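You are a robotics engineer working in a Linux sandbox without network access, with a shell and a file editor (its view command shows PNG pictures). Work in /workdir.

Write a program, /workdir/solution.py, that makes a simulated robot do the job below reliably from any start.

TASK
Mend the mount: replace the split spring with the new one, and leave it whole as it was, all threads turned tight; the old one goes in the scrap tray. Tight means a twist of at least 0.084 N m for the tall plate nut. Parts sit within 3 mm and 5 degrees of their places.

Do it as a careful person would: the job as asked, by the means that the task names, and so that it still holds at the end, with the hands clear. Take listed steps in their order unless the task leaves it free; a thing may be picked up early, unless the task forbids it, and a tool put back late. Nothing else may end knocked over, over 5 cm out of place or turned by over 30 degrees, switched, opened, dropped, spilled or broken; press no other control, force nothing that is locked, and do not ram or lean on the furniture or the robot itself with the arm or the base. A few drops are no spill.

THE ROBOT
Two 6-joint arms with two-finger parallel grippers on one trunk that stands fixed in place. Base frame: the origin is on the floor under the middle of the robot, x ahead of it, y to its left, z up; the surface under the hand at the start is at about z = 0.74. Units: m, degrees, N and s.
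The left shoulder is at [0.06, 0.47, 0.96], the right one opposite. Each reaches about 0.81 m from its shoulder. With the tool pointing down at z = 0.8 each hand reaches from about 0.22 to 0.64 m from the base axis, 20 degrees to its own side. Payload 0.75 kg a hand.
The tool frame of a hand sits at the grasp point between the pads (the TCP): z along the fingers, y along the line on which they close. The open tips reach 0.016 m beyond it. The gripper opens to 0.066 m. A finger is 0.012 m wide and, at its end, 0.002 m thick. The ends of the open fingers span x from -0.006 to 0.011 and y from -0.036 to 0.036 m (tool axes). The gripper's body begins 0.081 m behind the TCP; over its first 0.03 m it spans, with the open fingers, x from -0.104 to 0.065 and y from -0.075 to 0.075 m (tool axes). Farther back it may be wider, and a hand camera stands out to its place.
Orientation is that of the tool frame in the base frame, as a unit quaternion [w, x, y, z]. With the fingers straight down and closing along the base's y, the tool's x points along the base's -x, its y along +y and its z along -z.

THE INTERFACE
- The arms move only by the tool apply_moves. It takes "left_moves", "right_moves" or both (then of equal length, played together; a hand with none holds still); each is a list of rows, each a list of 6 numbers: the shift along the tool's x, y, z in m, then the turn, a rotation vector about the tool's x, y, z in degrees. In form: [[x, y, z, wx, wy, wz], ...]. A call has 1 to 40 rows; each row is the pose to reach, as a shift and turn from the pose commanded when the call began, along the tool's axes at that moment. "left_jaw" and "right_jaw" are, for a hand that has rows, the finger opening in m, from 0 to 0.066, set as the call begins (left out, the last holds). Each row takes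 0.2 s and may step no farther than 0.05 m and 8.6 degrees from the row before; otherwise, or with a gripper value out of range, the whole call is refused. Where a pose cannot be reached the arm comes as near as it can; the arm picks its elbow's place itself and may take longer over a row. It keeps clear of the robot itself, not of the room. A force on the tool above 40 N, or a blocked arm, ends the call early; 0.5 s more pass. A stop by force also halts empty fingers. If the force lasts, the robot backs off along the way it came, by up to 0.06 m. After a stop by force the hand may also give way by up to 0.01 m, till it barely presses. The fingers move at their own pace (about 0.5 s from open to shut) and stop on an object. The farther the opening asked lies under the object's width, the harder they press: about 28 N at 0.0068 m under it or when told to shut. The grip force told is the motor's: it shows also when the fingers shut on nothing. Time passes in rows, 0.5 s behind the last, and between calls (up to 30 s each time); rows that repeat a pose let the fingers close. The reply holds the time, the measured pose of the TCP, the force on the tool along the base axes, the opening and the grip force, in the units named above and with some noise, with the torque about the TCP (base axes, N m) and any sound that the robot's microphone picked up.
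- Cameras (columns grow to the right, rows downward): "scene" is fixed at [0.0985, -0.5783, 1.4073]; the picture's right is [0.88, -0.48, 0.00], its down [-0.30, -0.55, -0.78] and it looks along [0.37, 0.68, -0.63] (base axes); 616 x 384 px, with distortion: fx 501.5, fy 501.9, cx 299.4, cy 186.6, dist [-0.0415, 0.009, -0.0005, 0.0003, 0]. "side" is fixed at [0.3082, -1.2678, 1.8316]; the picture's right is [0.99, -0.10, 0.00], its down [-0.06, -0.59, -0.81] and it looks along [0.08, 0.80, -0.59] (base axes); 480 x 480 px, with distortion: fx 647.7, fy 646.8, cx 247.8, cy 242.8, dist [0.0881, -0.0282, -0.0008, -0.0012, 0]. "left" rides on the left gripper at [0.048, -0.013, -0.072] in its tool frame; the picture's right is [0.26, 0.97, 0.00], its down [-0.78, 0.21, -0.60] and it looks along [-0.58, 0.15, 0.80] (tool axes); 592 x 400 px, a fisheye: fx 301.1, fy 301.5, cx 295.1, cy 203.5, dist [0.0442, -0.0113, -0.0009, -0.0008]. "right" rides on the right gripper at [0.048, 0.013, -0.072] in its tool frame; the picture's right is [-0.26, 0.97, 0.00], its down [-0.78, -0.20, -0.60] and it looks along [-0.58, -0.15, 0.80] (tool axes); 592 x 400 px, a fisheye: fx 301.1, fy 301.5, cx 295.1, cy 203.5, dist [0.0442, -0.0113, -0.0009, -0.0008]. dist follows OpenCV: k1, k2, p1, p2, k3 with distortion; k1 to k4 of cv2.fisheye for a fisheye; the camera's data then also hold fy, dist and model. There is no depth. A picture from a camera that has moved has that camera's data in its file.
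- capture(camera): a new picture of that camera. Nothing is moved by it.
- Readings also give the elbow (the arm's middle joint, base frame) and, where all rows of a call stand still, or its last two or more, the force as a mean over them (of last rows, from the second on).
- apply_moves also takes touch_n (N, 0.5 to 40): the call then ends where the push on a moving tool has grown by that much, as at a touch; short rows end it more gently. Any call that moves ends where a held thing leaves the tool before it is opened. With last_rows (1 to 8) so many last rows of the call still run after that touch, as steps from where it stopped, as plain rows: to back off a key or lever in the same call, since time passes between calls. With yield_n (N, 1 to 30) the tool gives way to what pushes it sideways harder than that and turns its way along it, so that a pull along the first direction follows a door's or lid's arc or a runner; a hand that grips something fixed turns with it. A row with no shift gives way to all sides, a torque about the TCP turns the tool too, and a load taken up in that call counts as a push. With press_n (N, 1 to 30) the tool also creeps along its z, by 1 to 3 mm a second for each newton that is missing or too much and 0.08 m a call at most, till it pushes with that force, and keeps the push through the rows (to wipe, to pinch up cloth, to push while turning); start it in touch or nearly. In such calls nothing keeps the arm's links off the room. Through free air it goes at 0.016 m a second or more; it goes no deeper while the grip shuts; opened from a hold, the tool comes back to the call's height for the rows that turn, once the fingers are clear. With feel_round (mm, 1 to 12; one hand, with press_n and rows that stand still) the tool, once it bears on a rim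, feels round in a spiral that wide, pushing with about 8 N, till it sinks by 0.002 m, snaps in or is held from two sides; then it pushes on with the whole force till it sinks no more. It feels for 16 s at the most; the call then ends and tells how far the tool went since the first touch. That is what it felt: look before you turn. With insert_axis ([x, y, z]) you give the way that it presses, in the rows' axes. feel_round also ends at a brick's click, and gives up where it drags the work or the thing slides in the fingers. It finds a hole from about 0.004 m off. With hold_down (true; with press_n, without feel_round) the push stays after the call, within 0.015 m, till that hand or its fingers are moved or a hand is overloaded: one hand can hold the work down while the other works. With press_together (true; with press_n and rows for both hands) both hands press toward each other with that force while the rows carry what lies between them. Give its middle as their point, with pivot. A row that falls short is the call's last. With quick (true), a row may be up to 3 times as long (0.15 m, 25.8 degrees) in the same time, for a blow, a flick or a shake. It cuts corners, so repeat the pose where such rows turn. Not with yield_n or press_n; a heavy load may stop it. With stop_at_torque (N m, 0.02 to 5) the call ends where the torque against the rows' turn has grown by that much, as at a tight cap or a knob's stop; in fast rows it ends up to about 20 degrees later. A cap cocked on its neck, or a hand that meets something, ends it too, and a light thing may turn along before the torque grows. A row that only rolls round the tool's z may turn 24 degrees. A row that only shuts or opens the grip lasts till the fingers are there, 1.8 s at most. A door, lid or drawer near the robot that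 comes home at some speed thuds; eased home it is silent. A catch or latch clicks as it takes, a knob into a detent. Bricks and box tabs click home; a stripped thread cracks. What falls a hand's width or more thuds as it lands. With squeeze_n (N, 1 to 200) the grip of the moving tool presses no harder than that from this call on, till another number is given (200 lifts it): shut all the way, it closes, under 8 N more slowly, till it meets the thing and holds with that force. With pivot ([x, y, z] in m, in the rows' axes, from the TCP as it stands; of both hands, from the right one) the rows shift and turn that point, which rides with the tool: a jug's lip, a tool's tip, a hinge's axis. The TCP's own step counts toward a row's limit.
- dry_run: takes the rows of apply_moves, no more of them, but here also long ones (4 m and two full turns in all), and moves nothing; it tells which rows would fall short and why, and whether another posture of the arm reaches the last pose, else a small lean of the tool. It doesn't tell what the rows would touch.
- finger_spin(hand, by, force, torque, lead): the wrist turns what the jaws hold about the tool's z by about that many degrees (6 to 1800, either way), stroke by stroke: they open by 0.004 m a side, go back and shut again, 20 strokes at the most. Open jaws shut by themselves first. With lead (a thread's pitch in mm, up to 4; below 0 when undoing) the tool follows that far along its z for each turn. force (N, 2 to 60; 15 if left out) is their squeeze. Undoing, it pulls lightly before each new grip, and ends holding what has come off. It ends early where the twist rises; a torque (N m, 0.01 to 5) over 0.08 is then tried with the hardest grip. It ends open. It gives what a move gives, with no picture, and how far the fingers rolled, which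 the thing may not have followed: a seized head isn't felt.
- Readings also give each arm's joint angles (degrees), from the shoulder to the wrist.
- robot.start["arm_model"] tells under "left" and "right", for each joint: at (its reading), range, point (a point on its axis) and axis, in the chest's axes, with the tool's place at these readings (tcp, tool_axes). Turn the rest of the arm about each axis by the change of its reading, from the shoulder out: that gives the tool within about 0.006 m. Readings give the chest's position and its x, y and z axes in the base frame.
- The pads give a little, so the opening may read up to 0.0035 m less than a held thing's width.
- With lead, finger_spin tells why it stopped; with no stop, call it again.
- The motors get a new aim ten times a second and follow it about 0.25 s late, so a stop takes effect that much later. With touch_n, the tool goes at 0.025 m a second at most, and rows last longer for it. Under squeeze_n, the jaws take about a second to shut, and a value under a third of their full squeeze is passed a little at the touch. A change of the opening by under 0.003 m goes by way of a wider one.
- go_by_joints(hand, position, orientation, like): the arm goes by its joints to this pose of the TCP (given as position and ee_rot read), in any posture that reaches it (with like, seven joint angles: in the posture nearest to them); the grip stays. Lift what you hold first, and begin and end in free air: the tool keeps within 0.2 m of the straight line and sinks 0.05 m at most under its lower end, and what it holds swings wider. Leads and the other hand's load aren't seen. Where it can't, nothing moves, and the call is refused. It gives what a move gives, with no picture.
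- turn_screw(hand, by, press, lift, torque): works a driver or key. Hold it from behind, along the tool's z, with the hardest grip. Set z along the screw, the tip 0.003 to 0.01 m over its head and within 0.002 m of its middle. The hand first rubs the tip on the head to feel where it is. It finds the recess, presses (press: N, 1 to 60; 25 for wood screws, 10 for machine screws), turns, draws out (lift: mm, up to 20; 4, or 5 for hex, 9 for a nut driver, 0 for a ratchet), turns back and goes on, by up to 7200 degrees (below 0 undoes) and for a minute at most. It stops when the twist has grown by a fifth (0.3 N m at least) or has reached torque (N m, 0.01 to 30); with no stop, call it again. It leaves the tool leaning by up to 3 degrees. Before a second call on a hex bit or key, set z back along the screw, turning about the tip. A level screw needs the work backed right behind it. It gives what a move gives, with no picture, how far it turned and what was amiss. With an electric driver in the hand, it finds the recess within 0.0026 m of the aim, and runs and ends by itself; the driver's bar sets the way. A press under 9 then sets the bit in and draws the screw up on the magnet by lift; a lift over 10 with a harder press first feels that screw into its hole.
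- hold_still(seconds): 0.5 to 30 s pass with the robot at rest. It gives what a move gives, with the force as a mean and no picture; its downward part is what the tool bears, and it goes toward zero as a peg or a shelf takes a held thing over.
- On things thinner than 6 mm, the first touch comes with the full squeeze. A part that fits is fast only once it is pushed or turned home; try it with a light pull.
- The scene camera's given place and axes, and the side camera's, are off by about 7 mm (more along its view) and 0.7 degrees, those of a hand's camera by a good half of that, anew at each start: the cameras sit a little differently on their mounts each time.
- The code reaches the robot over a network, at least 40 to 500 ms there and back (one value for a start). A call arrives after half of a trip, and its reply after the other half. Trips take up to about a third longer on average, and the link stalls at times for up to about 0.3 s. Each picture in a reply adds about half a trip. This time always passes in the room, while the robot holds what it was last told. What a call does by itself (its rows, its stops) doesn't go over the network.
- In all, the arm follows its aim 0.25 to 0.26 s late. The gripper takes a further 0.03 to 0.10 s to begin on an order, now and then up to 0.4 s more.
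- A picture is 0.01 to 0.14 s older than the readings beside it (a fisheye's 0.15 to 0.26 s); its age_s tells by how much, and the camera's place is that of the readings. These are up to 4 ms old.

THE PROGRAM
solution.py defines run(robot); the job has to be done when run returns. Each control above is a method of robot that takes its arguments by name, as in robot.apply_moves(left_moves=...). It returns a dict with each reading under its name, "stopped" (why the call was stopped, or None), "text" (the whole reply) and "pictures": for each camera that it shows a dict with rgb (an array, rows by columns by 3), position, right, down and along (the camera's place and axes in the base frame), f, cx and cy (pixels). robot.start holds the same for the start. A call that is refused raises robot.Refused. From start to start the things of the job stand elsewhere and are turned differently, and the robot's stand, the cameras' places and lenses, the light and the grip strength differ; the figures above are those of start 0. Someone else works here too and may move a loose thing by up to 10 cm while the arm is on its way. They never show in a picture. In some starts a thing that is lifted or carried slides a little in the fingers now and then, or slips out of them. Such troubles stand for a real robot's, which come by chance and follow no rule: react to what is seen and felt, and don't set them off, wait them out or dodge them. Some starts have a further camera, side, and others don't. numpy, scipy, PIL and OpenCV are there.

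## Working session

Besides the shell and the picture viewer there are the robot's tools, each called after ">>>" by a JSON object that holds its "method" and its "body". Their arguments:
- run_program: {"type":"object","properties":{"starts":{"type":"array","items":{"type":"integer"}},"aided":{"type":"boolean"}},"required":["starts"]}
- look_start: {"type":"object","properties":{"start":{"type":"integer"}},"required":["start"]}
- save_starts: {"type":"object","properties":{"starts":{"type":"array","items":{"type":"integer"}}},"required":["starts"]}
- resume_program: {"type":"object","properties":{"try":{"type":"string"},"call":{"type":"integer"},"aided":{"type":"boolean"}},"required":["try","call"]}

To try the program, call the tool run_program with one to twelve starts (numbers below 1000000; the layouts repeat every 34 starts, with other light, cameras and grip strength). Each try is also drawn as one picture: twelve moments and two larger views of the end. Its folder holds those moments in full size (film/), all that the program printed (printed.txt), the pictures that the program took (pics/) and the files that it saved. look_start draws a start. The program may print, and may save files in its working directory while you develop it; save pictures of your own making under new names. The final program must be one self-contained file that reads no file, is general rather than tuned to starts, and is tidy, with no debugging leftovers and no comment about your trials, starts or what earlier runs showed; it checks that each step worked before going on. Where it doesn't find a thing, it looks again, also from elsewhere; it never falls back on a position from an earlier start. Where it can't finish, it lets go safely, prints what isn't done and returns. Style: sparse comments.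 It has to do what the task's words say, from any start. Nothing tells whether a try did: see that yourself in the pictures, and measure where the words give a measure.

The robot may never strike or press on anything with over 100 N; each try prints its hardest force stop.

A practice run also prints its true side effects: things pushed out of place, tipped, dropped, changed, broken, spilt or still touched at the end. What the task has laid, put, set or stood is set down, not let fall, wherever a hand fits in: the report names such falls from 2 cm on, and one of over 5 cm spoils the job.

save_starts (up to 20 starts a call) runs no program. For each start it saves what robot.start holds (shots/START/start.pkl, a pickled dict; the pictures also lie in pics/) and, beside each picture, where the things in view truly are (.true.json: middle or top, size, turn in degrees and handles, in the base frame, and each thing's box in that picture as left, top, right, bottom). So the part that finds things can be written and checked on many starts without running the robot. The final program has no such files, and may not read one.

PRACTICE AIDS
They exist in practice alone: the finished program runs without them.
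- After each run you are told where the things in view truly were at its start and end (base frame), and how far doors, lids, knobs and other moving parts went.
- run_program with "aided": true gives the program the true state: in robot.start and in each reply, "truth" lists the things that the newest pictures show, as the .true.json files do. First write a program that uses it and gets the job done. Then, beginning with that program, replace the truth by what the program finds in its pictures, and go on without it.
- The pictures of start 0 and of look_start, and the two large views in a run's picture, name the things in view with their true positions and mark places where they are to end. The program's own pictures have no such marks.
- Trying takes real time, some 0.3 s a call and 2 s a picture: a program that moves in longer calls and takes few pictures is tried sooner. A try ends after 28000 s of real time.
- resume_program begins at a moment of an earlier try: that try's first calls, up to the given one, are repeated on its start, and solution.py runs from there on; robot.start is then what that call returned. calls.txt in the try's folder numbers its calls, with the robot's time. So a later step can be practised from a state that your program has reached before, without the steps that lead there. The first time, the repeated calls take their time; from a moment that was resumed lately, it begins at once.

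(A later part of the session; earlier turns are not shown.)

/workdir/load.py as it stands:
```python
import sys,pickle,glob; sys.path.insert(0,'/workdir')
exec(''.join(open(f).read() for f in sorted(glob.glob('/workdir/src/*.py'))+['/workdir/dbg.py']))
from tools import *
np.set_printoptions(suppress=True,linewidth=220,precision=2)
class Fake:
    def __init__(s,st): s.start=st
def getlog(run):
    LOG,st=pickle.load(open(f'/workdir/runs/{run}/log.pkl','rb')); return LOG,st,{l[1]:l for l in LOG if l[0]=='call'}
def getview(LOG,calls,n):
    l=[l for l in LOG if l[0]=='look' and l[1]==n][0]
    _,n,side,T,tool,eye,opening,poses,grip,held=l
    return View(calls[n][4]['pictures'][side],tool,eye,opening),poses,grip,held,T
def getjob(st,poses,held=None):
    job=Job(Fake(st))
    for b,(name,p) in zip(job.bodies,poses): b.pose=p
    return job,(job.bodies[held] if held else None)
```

```bash
cd /workdir && cat src/c_vision.py
```

```text
# ---------------------------------------------------------------- seeing

def sample(image, uv, border=cv2.BORDER_REPLICATE):
    uv = np.asarray(uv, np.float32)
    return cv2.remap(image, uv[..., 0], uv[..., 1], cv2.INTER_LINEAR, borderMode=border)


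def profiles(image, uv, normals, steps):
    """The image across each edge point, averaged a little along the edge."""
    along = np.c_[-normals[:, 1], normals[:, 0]]
    line = uv[:, None] + steps[None, :, None] * normals[:, None]
    return sum(sample(image, line + k * along[:, None]) for k in (-1.5, -0.5, 0.5, 1.5)) / 4


def summit(values, steps):
    """Where each row peaks, between samples, and how high (0 for a peak at the row's end)."""
    best = values.argmax(1)
    j, rows = best.clip(1, len(steps) - 2), np.arange(len(best))
    a, b, c = values[rows, j - 1], values[rows, j], values[rows, j + 1]
    part = np.clip(0.5 * (a - c) / np.minimum(a - 2 * b + c, -1e-6), -1, 1)
    return steps[j] + (steps[1] - steps[0]) * part, np.where(best == j, b, 0)


def likeness(rise, contrast):
    """How much of the expected contrast a change of shade has; strong ones need not show in full."""
    return (rise * contrast).sum(-1) / (norm(contrast) * np.minimum(norm(contrast), 0.5))


class View:
    """A hand camera's picture. tool is the hand's pose in the world, eye the camera's in the hand."""

    def __init__(self, picture, tool, eye, opening):
        self.rgb = picture['rgb'].astype(np.float32)
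        self.shades = shades(cv2.GaussianBlur(self.rgb, (0, 0), 0.6))
        self.focal, self.centre = np.array([picture['f'], picture['fy']]), np.array([picture['cx'], picture['cy']])
        self.lens = np.r_[picture['dist'][::-1], 1.0]
        self.tool, self.eye, self.opening = tool, eye, opening
        self.clear = self.unhidden()

    def place(self, tool, arm):
        """Take the picture as made from this pose of the arm's hand."""
        self.tool = tool
        if arm.held:
            arm.held.pose = tool @ arm.grip

    def pixels(self, q):
        r = np.hypot(q[..., 0], q[..., 1]) + 1e-9
        angle = np.arctan2(r, q[..., 2])
        return q[..., :2] * (angle * np.polyval(self.lens, angle ** 2) / r)[..., None] * self.focal + self.centre

    def project(self, points):
        return self.pixels(carry(inv(self.tool @ self.eye), points))

    def rays(self, uv):
        xy = (uv - self.centre) / self.focal
        angle = d = norm(xy) + 1e-9
        for _ in range(6):
            angle = d / np.polyval(self.lens, angle ** 2)
        return np.c_[xy * (np.sin(angle) / d)[:, None], np.cos(angle)] @ (self.tool @ self.eye)[:3, :3].T

    def unhidden(self):
        """1 where the picture shows the scene, 0 on the fingers and at its rim."""
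        clear = np.zeros(self.rgb.shape[:2], np.uint8)
        cv2.circle(clear, tuple(int(c) for c in self.centre), 330, 1, -1)
        clear[[0, -1]] = clear[:, [0, -1]] = 0
        part = np.linspace(0, 1, 12)[None, :, None]
        for side in (-1, 1):
            for piece in FINGER_PIECES:
                q = carry(inv(self.eye), (np.array(piece) + [0, self.opening / 2, 0]) * [1, side, 1])
                hull = cv2.convexHull((q[:, :2] / np.maximum(q[:, 2:], 0.5)).astype(np.float32))[:, 0]
                hull = np.c_[hull, np.ones(len(hull))]
                hull /= norm(hull)[:, None]
                rim = (hull[:, None] * (1 - part) + np.roll(hull, -1, 0)[:, None] * part).reshape(-1, 3)
                cv2.fillPoly(clear, [self.pixels(rim).round().astype(np.int32)], 0)
        return cv2.erode(clear, np.ones((7, 7), np.uint8)).astype(np.float32)

    def silhouette(self, body, place, margin=0):
        points = body.footprint((margin, margin))
        uv = self.project(carry(place, np.vstack([points, points + UP * body.size[2]])))
        return cv2.fillConvexPoly(np.zeros_like(self.clear), cv2.convexHull(uv.round().astype(np.int32)), 1)

    def hide(self, body):
        self.clear = self.clear * (1 - self.silhouette(body, body.pose, 2))

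    def balance(self, bodies):
        """Take the camera's tint out, by the colour of the first body."""
        uv = np.mgrid[:self.rgb.shape[1]:8, :self.rgb.shape[0]:8].reshape(2, -1).T
        uv = uv[self.shows(uv) & (self.cast(bodies, uv)[0] == 0)]
        if len(uv) > 50:
            self.shades[..., 1:] -= (np.median(self.shades[uv[:, 1], uv[:, 0]], 0) - bodies[0].prisms[0].shade)[1:]

    def shows(self, uv):
        return sample(self.clear, uv[None], cv2.BORDER_CONSTANT)[0] > 0.99

    def cast(self, bodies, uv):
        """The number of the prism that each pixel shows (-1 for none) and its distance."""
        origin, rays = (self.tool @ self.eye)[:3, 3], self.rays(uv)
        depth = np.array([prism.hit(carry(inv(b.pose), origin), rays @ b.pose[:3, :3])
                          for b in bodies for prism in b.prisms])
        return np.where(np.isfinite(depth.min(0)), depth.argmin(0), -1), depth.min(0)

    def outline(self, bodies, wanted):
        """The points of the wanted bodies' edges that show against another material."""
        prisms = [(b, prism) for b in bodies for prism in b.prisms]
        own = np.concatenate([np.full(len(p.points), k) for k, (b, p) in enumerate(prisms) if b in wanted])
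        points = np.vstack([carry(b.pose, p.points) for b, p in prisms if b in wanted])
        tangents = np.vstack([p.tangents @ b.pose[:3, :3].T for b, p in prisms if b in wanted])
        uv = self.project(points)
        along = (self.project(points + 0.1 * tangents) - uv) * 10
        distance = norm(points - (self.tool @ self.eye)[:3, 3])
        keep = self.shows(uv) & (norm(along) * distance > 0.3 * self.focal[0])
        own, points, uv, along, distance = (a[keep] for a in (own, points, uv, along, distance))
        normals = np.c_[along[:, 1], -along[:, 0]] / norm(along)[:, None]
        rounding = np.array([p.rounding for _, p in prisms])[own]
        bulge = rounding * self.focal[0] / distance
        aside = (bulge + 1.8)[:, None] * normals
        seen, depth = self.cast(bodies, np.vstack([uv + aside, uv - aside, uv]))
        ahead, behind, _ = seen.reshape(3, -1)
        flip = ahead == own
        normals[flip] *= -1
        inner, outer = np.where(flip, ahead, behind), np.where(flip, behind, ahead)
        shade = np.array([p.shade for _, p in prisms])
        contrast = shade[outer] - shade[own]
        keep = (inner == own) & (outer >= 0) & (norm(contrast) > 0.1)
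        keep &= depth.reshape(3, -1)[2] > distance - 2.5 * rounding - 3
        owner = np.array([bodies.index(b) for b, _ in prisms])[own]
        return [a[keep] for a in (owner, points, uv + bulge[:, None] * normals, normals, contrast)]

    def edge_offsets(self, uv, normals, contrast, reach):
        """How far along its normal each edge truly lies, and how much that counts.

        The edge is picked by colour, and placed by brightness where that shows a sharp step.
        """
        steps = np.arange(-reach - 1.5, reach + 1.51, 0.5)
        line = profiles(self.shades, uv, normals, steps)
        rough, match = summit(likeness(line[:, 6:] - line[:, :-6], contrast[:, None]), steps[3:-3])
        steps = np.arange(-2.25, 2.3, 0.25)
        line = profiles(self.rgb, uv + rough[:, None] * normals, normals, steps)
        fine, sharp = summit(norm(line[:, 6:] - line[:, :-6]), steps[3:-3])
        offsets = rough + fine * (sharp > 6)
        found = (match > 0.25) & self.shows(uv + offsets[:, None] * normals)
        return offsets, found * np.where(sharp > 6, 1.0, min(1.0, (reach / 10) ** 2))

    def sweep(self, bodies, body, radius):
        """The level shift within that radius which brings most of a body's edges onto their contrast."""
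        _, points, _, normals, contrast = self.outline(bodies, [body])
        if len(points) < 10:
            return np.zeros(3)
        shifts = np.mgrid[-1:1:31j, -1:1:31j, 0:1].reshape(3, -1).T * radius
        uv, soft = self.project(points + shifts[:, None]), cv2.GaussianBlur(self.shades, (0, 0), 1.5)
        match = likeness(sample(soft, uv + 4 * normals) - sample(soft, uv - 4 * normals), contrast).clip(0, 0.7)
        return shifts[(match * sample(self.clear, uv, cv2.BORDER_CONSTANT)).sum(1).argmax()]

    def fit(self, bodies, slack, tool_slack=None, held=None, reaches=(12, 8, 5, 3, 3)):
        """Move the tool and the bodies till their edges lie on the picture's.

        slack gives, for each body whose edges count, how far it may shift and turn in its own
        axes (None: it is fixed). Returns each body's count of matched and of visible points.
        """
        movers = [b for b in slack if slack[b] is not None]
        spread = np.concatenate([tool_slack or [1e-4] * 6] + [slack[b] for b in movers])
        moved = np.zeros(len(spread))
        for reach in reaches:
            owner, points, uv, normals, contrast = self.outline(bodies, slack)
            if not len(uv):
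                return {b: (0, 0) for b in slack}
            offsets, found = self.edge_offsets(uv, normals, contrast, reach)
            plain = self.project(points)
            slope = np.stack([((self.project(points + 0.1 * e) - plain) * normals).sum(1) * 10 for e in np.eye(3)], 1)

            def rates(T):
                local = slope @ T[:3, :3]
                return np.c_[local, np.radians(np.cross(carry(inv(T), points), local))]

            A = np.hstack([-rates(self.tool)] + [rates(b.pose) * (owner == bodies.index(b))[:, None] for b in movers])
            step = np.zeros(len(spread))
            for scale in np.geomspace(reach / 2, reach / 6, 8):
                weight = found / (1 + ((offsets - A @ step) / scale) ** 2) / (2 * scale) ** 2
                step = np.linalg.solve(A.T @ (A * weight[:, None]) + np.diag(spread ** -2.0),
                                       A.T @ (weight * offsets) - moved / spread ** 2)
            moved += step
            grip = inv(self.tool) @ held.pose if held else None
            self.tool = self.tool @ pose(step[:3], rot(step[3:6]))
            if held:
                held.pose = self.tool @ grip
            for b, s in zip(movers, step[6:].reshape(-1, 6)):
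                b.pose = b.pose @ pose(s[:3], rot(s[3:]))
        matched = (found > 0) & (abs(offsets - A @ step) < 1.5)
        return {b: (int(matched[owner == bodies.index(b)].sum()), int((owner == bodies.index(b)).sum())) for b in slack}

    def patches(self, stuff, bodies=()):
        """Where the picture has the colour of that stuff, and where that tells something.

        Metal glares, so where these bodies would leave the green board bare, any other colour counts.
        """
        names = np.array(list(COLOURS)[:-2])
        soft = cv2.GaussianBlur(self.shades, (0, 0), 0.8)
        shown = names[norm(soft[:, :, None] - shades([COLOURS[name] for name in names])).argmin(2)]
        alike, known = shown == stuff, self.clear
        if bodies:
            rows, columns = np.mgrid[:shown.shape[0], :shown.shape[1]]
            number = self.cast(bodies, np.c_[columns[::3, ::3].ravel(), rows[::3, ::3].ravel()] + 1)[0]
            expected = np.array([prism.stuff for b in bodies for prism in b.prisms] + [''])[number]
            expected = expected.reshape(rows[::3, ::3].shape)[rows // 3, columns // 3]
            alike, known = np.where(expected == 'green', shown != 'green', alike), known * (expected != stuff)
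        return alike * known, known

    def likely_places(self, body, patches, middle, radius, level):
        """Where a patch with the body's outline lies on that level, the best first."""
        length, width, height = body.size
        cell = max(1.5, width / 24)
        axis = np.arange(-radius - length, radius + length, cell)
        x, y = np.meshgrid(axis + middle[0], axis + middle[1])
        uv = self.project(np.stack([x, y, np.full_like(x, level + 0.7 * height)], -1))
        alike, known = (sample(image, uv, cv2.BORDER_CONSTANT) for image in patches)
        n = int(0.8 * length / cell + 0.4 * width / cell) + 4
        u, v = np.meshgrid(np.arange(-n, n + 1) * cell, np.arange(-n, n + 1) * cell)
        yaws = np.arange(0, 180, 4.0 if width > 100 else 7.5) if body.period > 60 else [0.0]
        scores = []
        for a in np.radians(yaws):
            beyond = np.maximum(abs(u * np.cos(a) + v * np.sin(a)) - length / 2,
                                abs(v * np.cos(a) - u * np.sin(a)) - width / 2)
            shares = []
            for region in (beyond < 0, (beyond > cell) & (beyond < 5 * cell)):
                kernel = (region / region.sum()).astype(np.float32)
                shares.append(cv2.filter2D(alike, -1, kernel) / np.maximum(cv2.filter2D(known, -1, kernel), 0.6))
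            scores.append(shares[0] - shares[1])
        best, turn = np.max(scores, 0), np.argmax(scores, 0)
        best[np.hypot(x - middle[0], y - middle[1]) > radius] = 0
        while best.max() > 0.2:
            k = np.unravel_index(best.argmax(), best.shape)
            yield flat(x[k], y[k], level, yaws[turn[k]])
            best[np.hypot(x - x[k], y - y[k]) < 0.6 * width] = 0


def find_eye(picture, side):
    """The camera's pose in the tool frame, from the edges of the wide open fingers."""
    s = 1 if side == 'right' else -1
    axes = np.array([[-0.2563 * s, 0.9666, 0], [-0.7759, -0.2055 * s, -0.5964], [-0.5765, -0.1531 * s, 0.8026]]).T
    nominal = pose((48.25, 12.87 * s, -72.8), Rotation.from_matrix(axes).as_matrix())
    view = View(picture, np.eye(4), nominal, 66.0)
    points, tangents, inside = [], [], []
    for mirror in np.array([[1, -1, 1], [1, 1, 1]]):
        for a, b, n in FINGER_EDGES:
            points.append((np.linspace(a, b, n) + [0, 33, 0]) * mirror)
            tangents.append(np.tile(np.subtract(b, a) * mirror * 0.01, (n, 1)))
            inside.append(np.tile(np.array([3, 34, -2]) * mirror, (n, 1)))
    points, tangents, inside = np.vstack(points), np.vstack(tangents), np.vstack(inside)
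    uv = view.project(points)
    normals = (view.project(points + tangents) - uv)[:, ::-1] * [1, -1]
    normals *= (np.sign(((uv - view.project(inside)) * normals).sum(1)) / norm(normals))[:, None]
    grey = view.rgb.mean(2)
    soft = np.log(cv2.GaussianBlur(grey, (0, 0), 1.5) + 20)
    shifts = np.mgrid[-11:12, -11:12, -13:14].reshape(3, -1).T
    trial = view.project(points[None] - shifts[:, None])
    rise = sample(cv2.Sobel(soft, -1, 1, 0), trial) * normals[:, 0] + sample(cv2.Sobel(soft, -1, 0, 1), trial) * normals[:, 1]
    x = np.r_[shifts[rise.clip(-1, 1.5).mean(1).argmax()], 0.0, 0.0, 0.0]

    def across(x):
        view.eye = nudged(nominal, x)
        return (view.project(points) * normals).sum(1)

    prior = np.array([4, 4, 4, 0.3, 0.3, 0.3]) ** -2.0
    for reach in (5, 5, 3, 2, 2, 2):
        A = np.stack([across(x + 0.01 * e) - across(x) for e in np.eye(6)], 1) / 0.01
        uv = view.project(points)
        steps = np.arange(-reach - 1.5, reach + 1.51, 0.5)
        line = profiles(np.log(grey + 20), uv, normals, steps)
        rough, contrast = summit(line[:, 6:] - line[:, :-6], steps[3:-3])
        steps = np.arange(-2.25, 2.3, 0.25)
        line = profiles(grey, uv + rough[:, None] * normals, normals, steps)
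        fine, sharp = summit(line[:, 6:] - line[:, :-6], steps[3:-3])
        weight = ((contrast > 0.2) & (sharp > 6)) / (1 + ((rough + fine) * 5 / reach) ** 2) / 0.3 ** 2
        x += np.linalg.solve(A.T @ (A * weight[:, None]) + np.diag(prior), A.T @ (weight * (rough + fine)) - prior * x)
    return nudged(nominal, x)
```

```bash
cd /workdir && cat src/d_arm.py; cat exp1.py exp2.py mk.sh dev.py sec.sh
```

```text
# ---------------------------------------------------------------- one arm

JOINTS = [0, 1, 3, 4, 5, 6]
PLAY = np.array([0.33, 1.7, 0.5, 0.3, 0.3, 0.3])      # what a joint's command gains before it overcomes friction
JITTER = np.array([0.03, 0.05, 0.1, 0.1, 0.1, 0.1])
SAG = np.array([0.0, 1.2, 0.5, 0.0, 0.0, 0.0])
ROLL_LIMIT = 170.0
STRETCH = 620.0                                        # shoulder to wrist: no target may lie farther


class Compass:
    """The turn from the base frame to the world, from places of the hands that were both read and seen."""

    def __init__(self):
        self.pairs, self.heading = [], np.eye(3)

    def add(self, reading, tool):
        if all(norm(tool[:2, 3] - seen[:2]) > 30 for _, seen in self.pairs):
            self.pairs.append((reading[:3, 3], tool[:3, 3]))
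        read, seen = (np.array(side) @ [1, 1j, 0] for side in zip(*self.pairs))
        turn = np.vdot(read - read.mean(), seen - seen.mean()) + 1000 * np.exp(1j * np.radians(yaw_of(tool @ inv(reading))))
        self.heading = rot(UP * np.degrees(np.angle(turn)))

    def shift_world(self, T):
        self.pairs, self.heading = [(read, carry(T, seen)) for read, seen in self.pairs], T[:3, :3] @ self.heading


class Arm:
    """Moves a hand to poses in the world, allowing for friction and for the errors of its readings."""

    def __init__(self, robot, side, compass):
        self.robot, self.side, self.compass = robot, side, compass
        model, chest = robot.start['arm_model'][side], np.array(robot.start['chest position'])
        self.zero = np.array(model['at'])[JOINTS]
        self.points = (np.array(model['point'])[JOINTS] + chest) * 1e3
        self.axes = np.array(model['axis'])[JOINTS]
        self.axes /= norm(self.axes)[:, None]
        self.first = pose((np.array(model['tcp']) + chest) * 1e3,
                          Rotation.from_matrix(np.transpose(model['tool_axes'])).as_matrix())
        self.signs = np.r_[np.ones(5), np.sign(self.axes[5] @ self.first[:3, 2])]
        self.axes, self.zero = self.axes * self.signs[:, None], self.zero * self.signs
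        self.hand_length = norm(self.first[:3, 3] - self.points[4])
        self.note(robot.start)
        self.command, self.taken = self.q - SAG, PLAY / 2
        self.eye, self.held, self.grip = None, None, None
        self.anchor = (np.eye(4), np.eye(4))

    def forward(self, q):
        """The tool's pose by the readings at these joint angles, and its rates per degree."""
        T, points, axes = np.eye(4), [], []
        for point, axis, angle in zip(self.points, self.axes, q - self.zero):
            points.append(carry(T, point))
            axes.append(T[:3, :3] @ axis)
            R = rot(axis * angle)
            T = T @ pose(point - R @ point, R)
        T = T @ self.first
        return T, np.hstack([np.radians(np.cross(axes, T[:3, 3] - points)), axes]).T

    def solve(self, target, q):
        weight = np.array([1, 1, 1, 0.7, 0.7, 0.7])
        for _ in range(20):
            T, J = self.forward(q)
            A, error = J * weight[:, None], gap(T, target) * weight
            step = np.linalg.solve(A.T @ A + 1e-4 * np.eye(6), A.T @ error)
            if q[2] + step[2] < 16:
                step = np.linalg.lstsq(A * [1, 1, 0, 1, 1, 1], error, rcond=None)[0]
                step[2] = 16 - q[2]
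            q = q + step * min(1.0, 15 / (abs(step).max() + 1e-9))
            if abs(step).max() < 0.005:
                break
        return q

    def note(self, reply):
        """Take in the readings of a reply."""
        self.reply = reply
        w, x, y, z = reply[self.side + '_ee_rot']
        self.reading = pose(np.array(reply[self.side + '_position']) * 1e3, Rotation.from_quat([x, y, z, w]).as_matrix())
        self.opening = reply[self.side + '_gripper_width'] * 1e3
        self.bearing, self.twist = reply[self.side + '_force'][2], reply[self.side + '_ft_torque'][2]
        q = np.array(reply[self.side + '_joint angles'])[JOINTS] * self.signs
        T, J = self.forward(q)
        weight = 1 / np.array([0.1, 0.1, 0.1, 0.06, 0.06, 0.06])
        A = J * weight[:, None]
        self.q = q + np.linalg.solve(A.T @ A + np.eye(6) / 0.05 ** 2, A.T @ (gap(T, self.reading) * weight))

    def to_world(self, T):
        read, seen = self.anchor
        place = seen[:3, 3] + self.compass.heading @ (T[:3, 3] - read[:3, 3])
        return pose(place, seen[:3, :3] @ read[:3, :3].T @ T[:3, :3])

    def to_reading(self, T):
        read, seen = self.anchor
        place = read[:3, 3] + self.compass.heading.T @ (T[:3, 3] - seen[:3, 3])
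        return pose(place, read[:3, :3] @ seen[:3, :3].T @ T[:3, :3])

    @property
    def tool(self):
        return self.to_world(self.reading)

    @property
    def shoulder(self):
        return self.to_world(pose(self.points[1]))[:2, 3]

    def seen_at(self, tool, by_mount=True):
        """Tie the readings to the pose that a picture has shown."""
        self.anchor = (self.reading, tool)
        if by_mount:
            self.compass.add(self.reading, tool)

    def shift_world(self, T):
        self.anchor = (self.anchor[0], T @ self.anchor[1])

    def stretch(self, tool):
        """How far the wrist would be from the shoulder."""
        return norm(carry(self.to_reading(tool), (0, 0, -self.hand_length)) - self.points[1])

    def rows_between(self, a, b):
        """The commands that lead from a to b in steps that a row may take."""
        way = gap(self.forward(a)[0], self.forward(b)[0])
        n = max(norm(way[:3]) / 47, norm(way[3:]) / (8.2 if (a != b)[:5].any() else 23.5))
        return np.linspace(a, b, int(n) + 2)[1:]

    def send(self, commands, jaw=None, **options):
        """Play joint commands, a row each. Returns why the arm stopped, if it did."""
        if jaw is not None:
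            options[self.side + '_jaw'] = jaw / 1e3
        commands = [np.r_[c[:5], np.clip(c[5], -ROLL_LIMIT, ROLL_LIMIT)] for c in commands]
        commands = [c for a, b in zip([self.command, *commands], commands) for c in self.rows_between(a, b)]
        for k in range(0, len(commands), 40):
            origin = inv(self.forward(self.command)[0])
            steps = [origin @ self.forward(c)[0] for c in commands[k:k + 40]]
            rows = [np.r_[T[:3, 3] / 1e3, rotvec(T[:3, :3])].tolist() for T in steps]
            self.note(self.robot.apply_moves(**{self.side + '_moves': rows}, **options))
            for c in commands[k:k + 40]:
                self.command, self.taken = c, np.clip(self.taken + c - self.command, 0, PLAY)
            stopped = self.reply['stopped']
            if 'out of reach' in self.reply['text']:
                stopped = 'out of reach'
            if stopped:
                if 'measured' in stopped or stopped == 'out of reach':
                    self.command = self.q
                else:
                    self.command = min(commands, key=lambda c: norm(c + SAG - self.q))
                    self.command = np.r_[self.command[:5], self.q[5]]
                self.taken = np.clip(self.command - self.q + SAG + PLAY / 2, 0, PLAY)
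            if self.held and jaw is None and self.opening < self.held.size[1] - 4:
                raise Dropped(f'the {self.held.name} slipped out of the fingers')
            if stopped:
                return stopped

    def relax(self, share=1.0):
        """Take the strain out of the joints, or that share of it."""
        self.send([self.command + share * (self.q - SAG - self.command)] * 2)
        self.taken = self.taken + share * (PLAY / 2 - self.taken)

    def move(self, target, pace=25.0, **options):
        """Go to the target along a straight line, by pace mm a row."""
        if self.stretch(target) > STRETCH:
            raise Trouble(f'the {self.side} hand cannot reach that far')
        start, q, taken, commands = self.tool, self.q, self.taken, []
        base = self.command - self.q - self.taken
        turn = self.roll_for(target) - q[5]
        if abs(turn) < 90:
            turn = 0.0
        way = gap(start, target @ flat(0, 0, 0, -turn))
        n = int(max(norm(way[:3]) / pace, (norm(way[3:]) + abs(turn)) / 6)) + 1
        for k in range(1, n + 1):
            aim = self.solve(self.to_reading(nudged(start, way * k / n) @ flat(0, 0, 0, turn * k / n)), q)
            q, taken = aim, np.clip(taken + 6 * (aim - q), 0, PLAY)
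            commands.append(base + q + taken)
        return self.send(commands, **options)

    def trim(self, target, **options):
        """One small step to the target, by those joints that will follow it most surely."""
        weight = np.array([1, 1, 0.6, 0.3, 0.3, 0.5])
        A = self.forward(self.q)[1] * weight[:, None]
        error = gap(self.reading, self.to_reading(target)) * weight
        choices = []
        for used in np.ndindex(*[2] * 6):
            step = np.linalg.lstsq(A * used, error, rcond=None)[0] * used
            play = np.where(step > 0, PLAY - self.taken, -self.taken) * used
            doubt = norm(A.T) * (JITTER * used + 0.25 * abs(play) + 0.05 * abs(step))
            choices.append((norm(A @ step - error) ** 2 + norm(doubt) ** 2, step, play))
        _, step, play = min(choices, key=lambda c: c[0])
        n = int(max(norm(error[:3]) / 4, norm(step) / 5)) + 1
        before, taken = self.q, self.taken
        stopped = self.send([self.command + 0.9 * play + step * (k + 1) / n for k in range(n)], **options)
        went = self.q - before
        self.taken = np.where(abs(went) > 0.08, (went > 0) * PLAY, np.clip(taken + 0.9 * play + step, 0, PLAY))
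        return stopped

    def settle(self, target, across=0.7, height=1.3, tries=6):
        """Trim till the tool lies that near to the target."""
        for _ in range(tries):
            error = gap(self.tool, target)
            if norm(error[:2]) < across and abs(error[2]) < height and norm(error[3:]) < 3:
                return True
            self.trim(target)
        return False

    def touch_down(self, target, lowest=10.0):
        """Go down to the target, and on till the tool bears on something. False if it never does."""
        free = np.clip(self.bearing, -2, 3)
        self.move(target, pace=3)
        while self.bearing < free + 5 and not self.reply['stopped']:
            if self.tool[2, 3] < target[2, 3] - lowest:
                return False
            self.move(at_height(target, self.tool[2, 3] - 3), pace=3)
        return True

    def roll_for(self, target):
        """The last joint's angle at this pose."""
        turn = yaw_of(inv(self.tool) @ target)
        return wrap(self.solve(self.to_reading(target), self.q + np.eye(6)[5] * turn)[5])

    def resync(self):
        """Make the commanded pose known again; the hand must be in free air."""
        T = self.forward(self.command)[0]
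        x, y, z, w = Rotation.from_matrix(T[:3, :3]).as_quat()
        self.note(self.robot.go_by_joints(hand=self.side, position=(T[:3, 3] / 1e3).tolist(), orientation=[w, x, y, z],
                                          like=self.reply[self.side + '_joint angles']))
        self.taken = np.clip(self.command - self.q + SAG + PLAY / 2, 0, PLAY)

    def roll(self, angle, pace=23.0, **options):
        """Set the fingers, then turn the last joint alone; clockwise from above is positive."""
        n = int(np.ceil(abs(angle) / pace))
        return self.send([self.command + np.eye(6)[5] * a for a in np.linspace(0, angle, n + 1)], **options)

    def jaws(self, opening, rows=1, **options):
        self.send([self.command] * rows, jaw=opening, **options)

    def view(self):
        picture = self.robot.capture(camera=self.side)['pictures'][self.side]
        return View(picture, self.tool, self.eye, self.opening)


def experiment(robot):
    final_run(robot)
# dev only: the whole job with drops and wrong beliefs put in
import zlib
def experiment(robot):
    rng = np.random.default_rng(zlib.crc32(repr(robot.start['left_position']).encode()))
    left = {'drop': 4, 'moved': 4, 'mount': 1}
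    count = {}
    @wrap_method(Job, 'travel')
    def _(old, job, arm, target, **k):
        b = arm.held
        far = norm(target[:2, 3] - arm.tool[:2, 3]) > 60
        if b and far and left['drop'] and not count.get(b) and rng.random() < (0.06 if b.name == 'nut' else 0.5):
            left['drop'] -= 1; count[b] = 1
            job.make_way(arm)
            way = gap(arm.tool, at_height(target, CRUISE))
            arm.move(nudged(arm.tool, way * rng.uniform(0.1, 0.9)))
            print('INJECT drop', b.name, (arm.tool @ arm.grip)[:3, 3].round(), robot.n); tr('INJECT drop', b.name, (arm.tool @ arm.grip)[:3, 3].round())
            arm.jaws(min(66, arm.opening + 4), 1)
            raise Dropped('injected')
        return old(job, arm, target, **k)
    @wrap_method(Job, 'pick')
    def _(old, job, body, *a, **k):
        if job.parts[body] is LOOSE and not count.get(body) and left['moved'] and rng.random() < 0.3:
            left['moved'] -= 1; count[body] = 1
            d, a_ = rng.uniform(30, 100), rng.uniform(0, 6.28)
            p = flat(body.pose[0, 3] + d * np.cos(a_), body.pose[1, 3] + d * np.sin(a_), body.pose[2, 3], yaw_of(body.pose) + rng.uniform(-30, 30))
            if job.borne(body, p) or body is job.new:
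                print('INJECT moved', body.name, body.pose[:3, 3].round(), p[:3, 3].round(), robot.n); tr('INJECT moved', body.name, body.pose[:3, 3].round(), p[:3, 3].round())
                body.pose = p
        return old(job, body, *a, **k)
    @wrap_method(Job, 'scrap')
    def _(old, job, body):
        if not count.get(job.tray) and rng.random() < 0.5:
            count[job.tray] = 1
            job.tray.pose = job.tray.pose @ flat(rng.uniform(-50, 70), rng.uniform(-40, 60), 0, rng.uniform(-25, 25))
            print('INJECT tray', job.tray.pose[:3, 3].round(), robot.n); tr('INJECT tray', job.tray.pose[:3, 3].round())
        return old(job, body)
    @wrap_method(Job, 'persist')
    def _(old, job, *a):
        if left['mount'] and rng.random() < 0.06:
            left['mount'] -= 1
            d, a_ = rng.uniform(30, 80), rng.uniform(1.6, 4.7)
            T = flat(-d * np.cos(a_), -d * np.sin(a_), 0, rng.uniform(-15, 15))
            print('INJECT mount', T[:3, 3].round(), round(yaw_of(T)), robot.n); tr('INJECT mount', T[:3, 3].round(), round(yaw_of(T)))
            job.mount_moved(T)
        return old(job, *a)
    steps = Job.steps
    Job.steps = lambda job: steps(job)[:-4]
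    final_run(robot)
#!/bin/bash
cd /workdir; cat src/*.py dbg.py dev.py "$@" > solution.py; python -c "import ast;ast.parse(open('solution.py').read())"
import pickle, time, traceback
np.set_printoptions(suppress=True, linewidth=220, precision=1)
LOG = []
CUR = {'depth': 0}
TRACE = open('trace.txt', 'w', buffering=1)
def tr(*a): print(' ' * CUR['depth'], *a, file=TRACE)
class Spy:
    def __init__(s, robot): s.r = robot; s.start = robot.start; s.Refused = robot.Refused; s.n = 0; s.t = 0
    def __getattr__(s, name):
        f = getattr(s.r, name)
        def g(**kw):
            r = f(**kw); s.n += 1; s.t = r.get('time_s', s.t)
            LOG.append(('call', s.n, name, kw, {k: v for k, v in r.items() if k != 'pictures' or name == 'capture'}))
            if name != 'capture':
                extra = [l for l in r['text'].split('\n') if not l.startswith(('left_', 'right_', 'chest', 'time_s', 'stops so far', 'stopped in')) and 'joints allow' not in l]
                if extra or r['stopped']: tr('!!#%d %s t=%s stopped=%s | %s' % (s.n, name, r.get('time_s'), (r['stopped'] or '')[:110], ' / '.join(extra)[:200]))
            return r
        return g
def wrap_method(cls, name):
    def deco(f):
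        old = getattr(cls, name)
        setattr(cls, name, lambda self, *a, **k: f(old, self, *a, **k))
    return deco
def state(arm):
    r, s = arm.reply, arm.side
    T = arm.tool @ arm.grip if arm.held else arm.tool @ pose((0, 0, TIP))
    return '%s %s%s y%.1f q6 %.0f lag %.1f o%.1f/%.0f Fz%.0f T%.2f' % (s[0], 'H' if arm.held else 't', T[:3, 3], yaw_of(T), arm.q[5], arm.command[5] - arm.q[5], arm.opening, r[s + '_gripper_force'], r[s + '_force'][2], r[s + '_ft_torque'][2])
@wrap_method(Arm, 'send')
def _(old, arm, commands, **k):
    c0, q0, t0 = arm.command, arm.q, arm.taken
    r = old(arm, commands, **k)
    LOG.append(('send', arm.robot.n, arm.side, c0, q0, t0, np.array(commands), arm.q, arm.taken, r, k, arm.held.name if arm.held else None))
    import sys
    tr('#%d' % arm.robot.n, sys._getframe(2).f_code.co_name, state(arm))
    return r
@wrap_method(View, 'fit')
def _(old, view, *a, **k):
    r = old(view, *a, **k)
    if any(b.name == 'mount' for b in r): view.score = r
    return r
@wrap_method(Job, 'look')
def _(old, job, arm, *a, **k):
    T = arm.tool; g = arm.grip; pre = {b: b.pose for b in job.nuts if job.parts[b] is ON_STUD and norm(b.pose[:2, 3] - T[:2, 3]) < 10}
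    r = old(job, arm, *a, **k); view, seen = r
    try:
        tr('#%d LOOK' % job.robot.n, 'corr', gap(T, view.tool), ' '.join('%s%d/%d' % (b.name[:2], *s) for b, s in view.score.items() if s[1] > 14 and (b in (job.mount, *a, *pre))) + ('' if job.mount in seen else ' NOMOUNT'),
           ('grip%s %s G%s H%s' % ('' if arm.held in seen else ' UNSEEN', gap(g, arm.grip)[[0, 2, 4]], arm.grip[[0, 2], 3], arm.held.pose[:3, 3])) if arm.held else '', *['nutz %.2f>%.2f dyaw %.0f' % (p[2, 3], b.pose[2, 3], gap(p, b.pose)[5]) for b, p in pre.items()])
        LOG.append(('look', job.robot.n, arm.side, T, view.tool, arm.eye, arm.opening, [(b.name, b.pose) for b in job.bodies], arm.grip, job.bodies.index(arm.held) if arm.held else None))
        cv2.imwrite('look_%04d.jpg' % job.robot.n, overlay(view, job.bodies)[..., ::-1])
    except Exception: tr(traceback.format_exc())
    return r
def short(x):
    if isinstance(x, Body): return '%s%s' % (x.name, x.pose[:3, 3].round())
    if isinstance(x, Arm): return x.side
    if isinstance(x, np.ndarray) and x.shape == (4, 4): return str(x[:3, 3].round())
    if isinstance(x, tuple): return '(' + ', '.join(short(y) for y in x) + ')'
    return '%.1f' % x if isinstance(x, float) else str(x)[:30]
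for name in [n for n in vars(Job) if callable(vars(Job)[n]) and n not in ('__init__', 'look', 'effort', 'placing', 'rest', 'make_way', 'rise', 'travel', 'steps', 'take_over', 'let_go', 'spot', 'regrip', 'other', 'ground', 'check_grip', 'persist', 'stroke', 'parking', 'crowded', 'resting', 'slack', 'borne', 'prop_up')]:
    def make(name):
        def f(old, job, *a, **k):
            tr('>', name, short(a), 't=%.0f' % job.robot.t); CUR['depth'] += 1
            try: r = old(job, *a, **k)
            finally: CUR['depth'] -= 1
            if r is not None: tr('<', name, short(r))
            return r
        return f
    wrap_method(Job, name)(make(name))
STARTS = {0: [0.3075, 0.1739, 1.0794, 0.2695, -0.104, 1.0837], 1: [0.3587, 0.2122, 1.0124, 0.2586, -0.1285, 1.0969], 2: [0.3036, 0.1818, 1.0687, 0.3422, -0.0811, 1.0302], 3: [0.2659, 0.1144, 1.0789, 0.3388, -0.0974, 1.0328], 4: [0.2722, 0.0965, 1.0754, 0.3378, -0.0985, 0.9707], 5: [0.3229, 0.1432, 0.9924, 0.3272, -0.1316, 1.0204], 6: [0.3201, 0.1487, 1.0129, 0.2691, -0.105, 1.0673], 7: [0.2997, 0.1877, 1.0957, 0.2771, -0.0778, 1.0586], 8: [0.2636, 0.1199, 1.0686, 0.3792, -0.1721, 0.9989], 9: [0.3295, 0.1262, 1.0269, 0.3355, -0.1075, 1.0218], 10: [0.3109, 0.1672, 1.0612, 0.2733, -0.0921, 1.0542], 11: [0.2668, 0.1122, 1.0631, 0.2672, -0.1088, 1.0638], 12: [0.3134, 0.1639, 1.0791, 0.3897, -0.1451, 0.9698], 13: [0.3631, 0.2064, 1.0154, 0.3437, -0.0766, 1.036], 14: [0.3031, 0.1817, 1.0714, 0.2712, -0.0986, 1.062], 15: [0.3619, 0.2075, 1.0181, 0.3825, -0.1637, 0.9708], 16: [0.3195, 0.15, 1.0325, 0.2705, -0.1004, 1.077], 17: [0.3082, 0.1741, 1.0959, 0.3228, -0.1438, 1.059], 18: [0.271, 0.1002, 1.0828, 0.3329, -0.1164, 1.0421], 19: [0.3605, 0.2106, 1.0456, 0.2619, -0.1202, 1.0877], 20: [0.4183, 0.2886, 1.0449, 0.3468, -0.0618, 1.0114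], 21: [0.3665, 0.1998, 1.0065, 0.3293, -0.1254, 1.0021], 22: [0.3315, 0.1206, 0.9984, 0.3153, -0.1594, 1.0423], 23: [0.2944, 0.1956, 1.1012, 0.3918, -0.1404, 0.9706], 24: [0.3096, 0.1697, 1.0554, 0.2711, -0.0984, 1.0724], 25: [0.3856, 0.285, 1.0608, 0.3509, -0.0231, 0.9693], 26: [0.3113, 0.1668, 1.0494, 0.3428, -0.0815, 1.01], 27: [0.3938, 0.2042, 1.0102, 0.347, -0.0627, 1.0356], 28: [0.3274, 0.1323, 1.0291, 0.3975, -0.1231, 0.97], 29: [0.3325, 0.1174, 1.0202, 0.3279, -0.1301, 1.0559], 30: [0.3102, 0.1701, 1.0956, 0.3765, -0.179, 0.9989], 31: [0.3518, 0.2251, 1.0399, 0.3457, -0.0663, 1.0163], 32: [0.3862, 0.1569, 0.9708, 0.3847, -0.1598, 0.9714], 33: [0.3754, 0.2719, 1.0608, 0.3485, -0.0538, 1.0064]}
def start_id(robot):
    p = np.r_[robot.start['left_position'], robot.start['right_position']]
    return min(STARTS, key=lambda k: norm(p - STARTS[k]))
final_run = run
def run(robot):
    spy = Spy(robot)
    try: experiment(spy); print('done', spy.n, spy.t)
    except Trouble as e: print('Trouble', e, spy.n, spy.t); tr(traceback.format_exc())
    except Exception as e: print(traceback.format_exc()[-600:]); tr(traceback.format_exc())
    finally: pickle.dump((LOG, {k: v for k, v in robot.start.items()}), open('log.pkl', 'wb'))
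#!/bin/bash
# sec.sh run name k : k-th top-level section of that name
awk -v n="$2" -v k="$3" '/^ > /{ if ($2==n) {c++; on=(c==k)} else on=0 } on' runs/$1/trace.txt | grep -vE '> (plan|close_on|lift|parking)|< (close_on|parking)' | sed -E 's/^ +//; s/  +/ /g; s/\[ /[/g; s/ lag / l/; s/ (ne|tr)[0-9]+\/[0-9]+//g' | cut -c1-${4:-170}
```

```bash
cd /workdir && for s in 41 49 47 45 67 46 55 48; do echo "== $s"; cat runs/017_start$s/printed.txt | cut -c1-200; done; cat t25.py; cat bench.py; cat mont.py
```

```text
== 41
INJECT drop plate [-33.   7. 105.] 248
injected
Stopped: the plate was not found. Not done: taking off a plate; taking off a plate; scrapping the split spring; fitting the new spring; fitting a plate; fitting a plate; screwing on a nut.
done 262 684.6
== 49
INJECT mount [ 10. -67.   0.] 11 253
INJECT drop plate [-29.   7. 106.] 276
injected
Stopped: the plate was not found. Not done: taking off a plate; taking off a plate; scrapping the split spring; fitting the new spring; fitting a plate; fitting a plate; screwing on a nut.
done 290 728.6
== 47
INJECT drop plate [-13. -27. 104.] 246
injected
Stopped: the plate was not found. Not done: taking off a plate; taking off a plate; scrapping the split spring; fitting the new spring; fitting a plate; fitting a plate; screwing on a nut.
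done 260 693.5
== 45
INJECT tray [-57. 235.   0.] 301
INJECT drop split spring [-32. 146. 109.] 315
injected
INJECT drop plate [-33. -76.  97.] 397
injected
Stopped: the plate was not found. Not done: fitting a plate; fitting a plate; screwing on a nut.
done 411 1007.1
== 67
INJECT drop plate [-65.  46. 107.] 226
injected
Stopped: the plate could not be gripped. Not done: taking off a plate; taking off a plate; scrapping the split spring; fitting the new spring; fitting a plate; fitting a plate; screwing on a nut.
done 334 658.6
== 46
INJECT drop plate [ -60. -144.  107.] 253
injected
INJECT drop plate [-34. 151. 106.] 302
injected
Stopped: the plate could not be gripped. Not done: taking off a plate; scrapping the split spring; fitting the new spring; fitting a plate; fitting a plate; screwing on a nut.
done 383 802.5
== 55
INJECT mount [34. 71.  0.] -11 22
INJECT drop plate [-82. 123. 108.] 323
injected
Stopped: the plate could not be gripped. Not done: taking off a plate; scrapping the split spring; fitting the new spring; fitting a plate; fitting a plate; screwing on a nut.
done 431 781.1
== 48
INJECT mount [ 29. -27.   0.] 10 221
INJECT drop plate [-106.  173.  104.] 267
injected
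INJECT drop split spring [ -9. 114. 108.] 308
injected
INJECT tray [-72. 225.   0.] 311
INJECT moved new spring [  79. -249.    9.] [   5. -190.    9.] 341
Stopped: the new spring could not be gripped. Not done: fitting the new spring; fitting a plate; fitting a plate; screwing on a nut.
done 429 860.2
exec(open('bench.py').read())
import copy
ims=[]
for a in sys.argv[1:]:
    run,n,k=a.split(':'); n=int(n)
    LOG,st,calls=getlog(run)
    l=[l for l in LOG if l[0]=='look' and l[1]==n][0]
    job,view,h,grip=setup(LOG,st,calls,l)
    job.left.held=h
    body=dict(new=job.new,old=job.old,tray=job.tray,p0=job.plates[0],p1=job.plates[1])[k]
    job.parts[body]=LOOSE
    t=time.time(); b0=body.pose
    ok=job.identify(view,body,140)
    print(a,ok,b0[:3,3],'->',body.pose[:3,3],rotvec(flat(0,0,0,-yaw_of(body.pose))[:3,:3]@body.pose[:3,:3]),'yaw %.1f'%yaw_of(body.pose),view.fit(job.bodies,{body:None})[body],'t %.1f'%(time.time()-t),flush=True)
    ims.append(overlay(view,job.bodies,[body],1))
while len(ims)%3: ims.append(0*ims[0])
cv2.imwrite('tmp/a.jpg',np.vstack([np.hstack(ims[i:i+3]) for i in range(0,len(ims),3)])[...,::-1])
exec(open('load.py').read())
import time, random, os
class FArm:
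    def __init__(s, view, tool, held, grip): s.v=view; s.tool=tool; s.held=held; s.grip=grip; s.side='left'
    def view(s):
        import copy
        v=copy.copy(s.v); v.clear=v.clear.copy(); v.tool=s.tool; return v
    def seen_at(s, tool, by_mount=True): s.tool=tool
def cases(runs, pred):
    for run in runs:
        LOG,st,calls=getlog(run)
        for l in LOG:
            if l[0]=='look' and pred(run,l): yield run,LOG,st,calls,l
def setup(LOG,st,calls,l):
    view,poses,grip,held,T=getview(LOG,calls,l[1])
    job,h=getjob(st,poses,held)
    for b in job.parts:
        if b is h: job.parts[b]=NUT_IN_HAND if b.name=='nut' else SHEET_IN_HAND
        elif b.pose[2,3]<30: job.parts[b]=LOOSE
        else: job.parts[b]=ON_STUD if b.name=='nut' else ON_STUDS
    return job,view,h,grip
import cv2, numpy as np, sys
# mont.py scale cols run:n run:n ...
k=float(sys.argv[1]); cols=int(sys.argv[2]); ims=[]
for a in sys.argv[3:]:
    r,n=a.split(':'); r=r if '_' in r else r
    im=cv2.resize(cv2.imread(f'runs/{r}/look_{int(n):04d}.jpg'),None,fx=k,fy=k,interpolation=cv2.INTER_AREA)
    cv2.putText(im,a,(30,im.shape[0]-10),0,.5,(0,255,255),1); ims.append(im)
while len(ims)%cols: ims.append(0*ims[0])
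cv2.imwrite('tmp/a.jpg',np.vstack([np.hstack(ims[i:i+cols]) for i in range(0,len(ims),cols)]))
```

```bash
cd /workdir && grep -n "INJECT" runs/017_start48/trace.txt; awk '/INJECT moved new/{on=1} on' runs/017_start48/trace.txt | sed -E 's/^ +//; s/  +/ /g; s/\[ /[/g' | cut -c1-170 | head -90
```

```text
268: INJECT mount [ 29. -27.   0.] 10
343:   INJECT drop plate [-106.  173.  104.]
407:  INJECT drop split spring [ -9. 114. 108.]
414: INJECT tray [-72. 225.   0.]
463:   INJECT moved new spring [  79. -249.    9.] [   5. -190.    9.]
INJECT moved new spring [79. -249. 9.] [5. -190. 9.]
> pick (new spring[5. -190. 9.], [0. 0. 46.]) t=725
> plan (new spring[5. -190. 9.], [0. 0. 46.], (left, right)) t=725
< plan (right, [-5. 0. 14.])
> reach_for (right, new spring[5. -190. 9.], [-5. 0. 14.]) t=725
#342 move l t[-20.7 243.8 101.6] y89.8 q6 59 lag 0.4 o66.1/0 Fz-6 T-0.02
#343 move l t[-135.7 256.5 242.4] y-173.6 q6 -44 lag -0.5 o66.1/0 Fz-5 T-0.02
#344 move r t[-3.9 -191.4 91.2] y66.7 q6 149 lag 0.4 o66.3/0 Fz1 T0.11
#345 LOOK corr [10.1 2.6 -2. 0.4 -0.5 -0.3] mo88/121 ne4/126 
> identify (<<run_path>.View object at 0x7, new spring[5. -190. 9.], 130) t=738
< identify True
< reach_for False
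> plan (new spring[101. -241. 0.], [0. 0. 46.], (left, right)) t=738
< plan (right, [-5. 0. 14.])
> reach_for (right, new spring[101. -241. 0.], [-5. 0. 14.]) t=738
#346 move r t[8.2 -188.4 102.3] y66.4 q6 149 lag 0.4 o66.3/0 Fz-6 T-0.06
#347 move r t[100.1 -245.4 101.7] y89.4 q6 111 lag -0.2 o66.3/0 Fz0 T-0.06
#348 LOOK corr [0. 0. -7.5 0.8 0.7 -1.3] mo23/26 ne94/110 NOMOUNT 
#349 move r t[95.8 -242.6 23.9] y89.7 q6 110 lag -0.2 o66.3/0 Fz4 T0.04
#350 LOOK corr [0. 0. -0.4 -1.5 -1.2 0. ] ne92/92 NOMOUNT 
#351 move r t[94.1 -244.4 9.2] y89.5 q6 108 lag 0.2 o66.3/0 Fz2 T0.06
#352 move r t[94.9 -245.6 2.7] y88.7 q6 109 lag 0.1 o66.3/0 Fz4 T-0.02
#353 move r t[93.5 -246. -1. ] y88.9 q6 108 lag -0.3 o66.3/0 Fz3 T0.01
#354 move r t[92.9 -246.5 -4.4] y89.3 q6 108 lag -0.1 o66.3/0 Fz4 T0.10
#355 move r t[95. -244.7 -7.8] y88.7 q6 108 lag -0.2 o66.3/0 Fz4 T0.06
#356 move r t[95.4 -243.8 -7.7] y89.7 q6 107 lag 0.3 o66.3/0 Fz9 T0.10
< reach_for False
> plan (new spring[95. -242. 0.], [0. 0. 46.], (left, right)) t=769
< plan (right, [-5. 0. 14.])
> reach_for (right, new spring[95. -242. 0.], [-5. 0. 14.]) t=769
#357 move r t[95.5 -244.6 97.6] y89.3 q6 110 lag 0.3 o66.3/0 Fz-6 T0.00
#358 move r t[95.2 -246.3 102.4] y88.7 q6 111 lag -0.1 o66.3/0 Fz-6 T-0.05
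#359 LOOK corr [0. 0. -0.9 1.1 1.2 0.5] mo24/25 ne103/109 NOMOUNT 
#360 move r t[93. -241. 25.5] y90.4 q6 110 lag 0.2 o66.3/0 Fz3 T-0.04
#361 LOOK corr [0. 0. 0.6 -1.2 -1.2 0. ] ne94/95 NOMOUNT 
#362 move r t[94.3 -246.6 10.2] y89.2 q6 108 lag -0.2 o66.3/0 Fz3 T0.06
#363 move r t[94.6 -246.3 1.4] y89.3 q6 108 lag -0.4 o66.3/0 Fz3 T0.10
#364 move r t[93.1 -245.4 -2.3] y89.6 q6 107 lag 0.1 o66.3/0 Fz4 T0.07
#365 move r t[94. -245.6 -4.7] y89.8 q6 107 lag 0.7 o66.3/0 Fz4 T-0.02
#366 move r t[94.8 -246.8 -8. ] y89.5 q6 108 lag 0.3 o66.3/0 Fz6 T0.06
#367 move r t[95.1 -246.5 -8.1] y89.6 q6 107 lag 0.1 o66.3/0 Fz10 T0.09
< reach_for False
> plan (new spring[94. -243. 0.], [0. 0. 46.], (left, right)) t=782
< plan (right, [-5. 0. 14.])
> reach_for (right, new spring[94. -243. 0.], [-5. 0. 14.]) t=782
#368 move r t[94.7 -245.9 98.2] y89.6 q6 110 lag 0.5 o66.3/0 Fz-5 T-0.05
#369 move r t[95. -246.4 101.6] y89.4 q6 110 lag 0.3 o66.3/0 Fz-6 T-0.07
#370 LOOK corr [0. 0. -0.3 1.2 1.1 -0. ] mo24/25 ne100/109 NOMOUNT 
#371 move r t[93.2 -242. 24.4] y89.9 q6 110 lag 0.6 o66.3/0 Fz4 T0.08
#372 LOOK corr [0. 0. 0.8 -1.2 -1.1 0. ] ne90/92 NOMOUNT 
#373 move r t[92.9 -245.5 9.5] y89.5 q6 109 lag -0.1 o66.3/0 Fz3 T0.05
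#374 move r t[94.4 -244.7 2.2] y89.8 q6 108 lag 0.1 o66.3/0 Fz3 T0.10
#375 move r t[95.1 -244.9 0.1] y89.5 q6 108 lag 0.5 o66.3/0 Fz3 T-0.01
#376 move r t[94.9 -245.4 -3.3] y89.4 q6 108 lag 0.5 o66.3/0 Fz4 T0.00
#377 move r t[93.5 -246.5 -7.1] y89.5 q6 108 lag 0.2 o66.3/0 Fz3 T-0.08
#378 move r t[95.6 -245.6 -7.6] y89.9 q6 107 lag 0.4 o66.3/0 Fz7 T0.09
#379 move r t[96.1 -245.5 -7.6] y89.4 q6 108 lag 0.6 o66.3/0 Fz13 T0.16
< reach_for False
> plan (new spring[94. -242. 0.], [0. 0. 46.], (left, right)) t=797
< plan (right, [-5. 0. 14.])
> reach_for (right, new spring[94. -242. 0.], [-5. 0. 14.]) t=797
#380 move r t[93.4 -244.2 96.2] y89.6 q6 110 lag 0.5 o66.3/0 Fz-6 T-0.07
#381 move r t[95.2 -246.7 102.1] y89.1 q6 110 lag -0.0 o66.3/0 Fz-6 T-0.01
#382 LOOK corr [0. 0. -0.6 1.2 1.1 0.1] mo25/26 ne100/110 NOMOUNT 
#383 move r t[93.7 -242. 22.8] y90.0 q6 110 lag 0.3 o66.3/0 Fz3 T0.04
#384 LOOK corr [0. 0. 1. -1.2 -1.1 0. ] ne92/93 NOMOUNT 
#385 move r t[94.3 -247. 11.3] y89.5 q6 108 lag -0.1 o66.3/0 Fz3 T0.06
#386 move r t[92.8 -245.4 0.8] y89.7 q6 108 lag 0.2 o66.3/0 Fz4 T0.09
#387 move r t[94.6 -245.3 -1.4] y89.3 q6 108 lag 0.2 o66.3/0 Fz4 T-0.02
#388 move r t[95.2 -245.5 -5.1] y90.0 q6 107 lag 0.2 o66.3/0 Fz3 T0.08
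#389 move r t[93.9 -245.1 -7.2] y89.6 q6 108 lag 0.6 o66.3/0 Fz7 T0.10
#390 move r t[94.2 -245.1 -7.3] y89.5 q6 108 lag 0.6 o66.3/0 Fz11 T0.10
< reach_for False
> plan (new spring[94. -243. 0.], [0. 0. 46.], (left, right)) t=810
< plan (right, [-5. 0. 14.])
> reach_for (right, new spring[94. -243. 0.], [-5. 0. 14.]) t=810
#391 move r t[94.2 -245.9 96.9] y89.3 q6 111 lag 0.2 o66.3/0 Fz-5 T-0.06
#392 move r t[93.6 -245.2 101.7] y89.7 q6 110 lag 0.1 o66.3/0 Fz-6 T0.02
#393 LOOK corr [0. 0. -0.7 1. 1.1 -0.1] mo24/25 ne103/110 NOMOUNT 
#394 move r t[93.4 -243. 25. ] y89.6 q6 110 lag 0.3 o66.3/0 Fz3 T-0.01
#395 LOOK corr [0. 0. -0. -1. -1.2 0. ] ne90/91 NOMOUNT 
#396 move r t[92.6 -245. 9.7] y89.8 q6 108 lag -0.3 o66.3/0 Fz2 T0.01
#397 trim r t[95.7 -246.5 9.9] y89.4 q6 108 lag 0.0 o66.3/0 Fz1 T0.06
#398 move r t[94.7 -245. 3.2] y89.7 q6 108 lag -0.2 o66.3/0 Fz4 T0.04
#399 move r t[94.7 -246.3 0. ] y89.8 q6 108 lag 0.0 o66.3/0 Fz4 T0.08
#400 move r t[94.8 -246.1 -2.2] y89.7 q6 108 lag 0.4 o66.3/0 Fz3 T0.05
#401 move r t[93.2 -246.3 -5.8] y89.7 q6 108 lag 0.5 o66.3/0 Fz4 T0.08
#402 move r t[94. -246. -8.1] y89.6 q6 108 lag 0.4 o66.2/0 Fz6 T0.04
#403 move r t[95.2 -245.4 -8.1] y89.5 q6 108 lag -0.2 o66.3/0 Fz11 T-0.06
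< reach_for False
```

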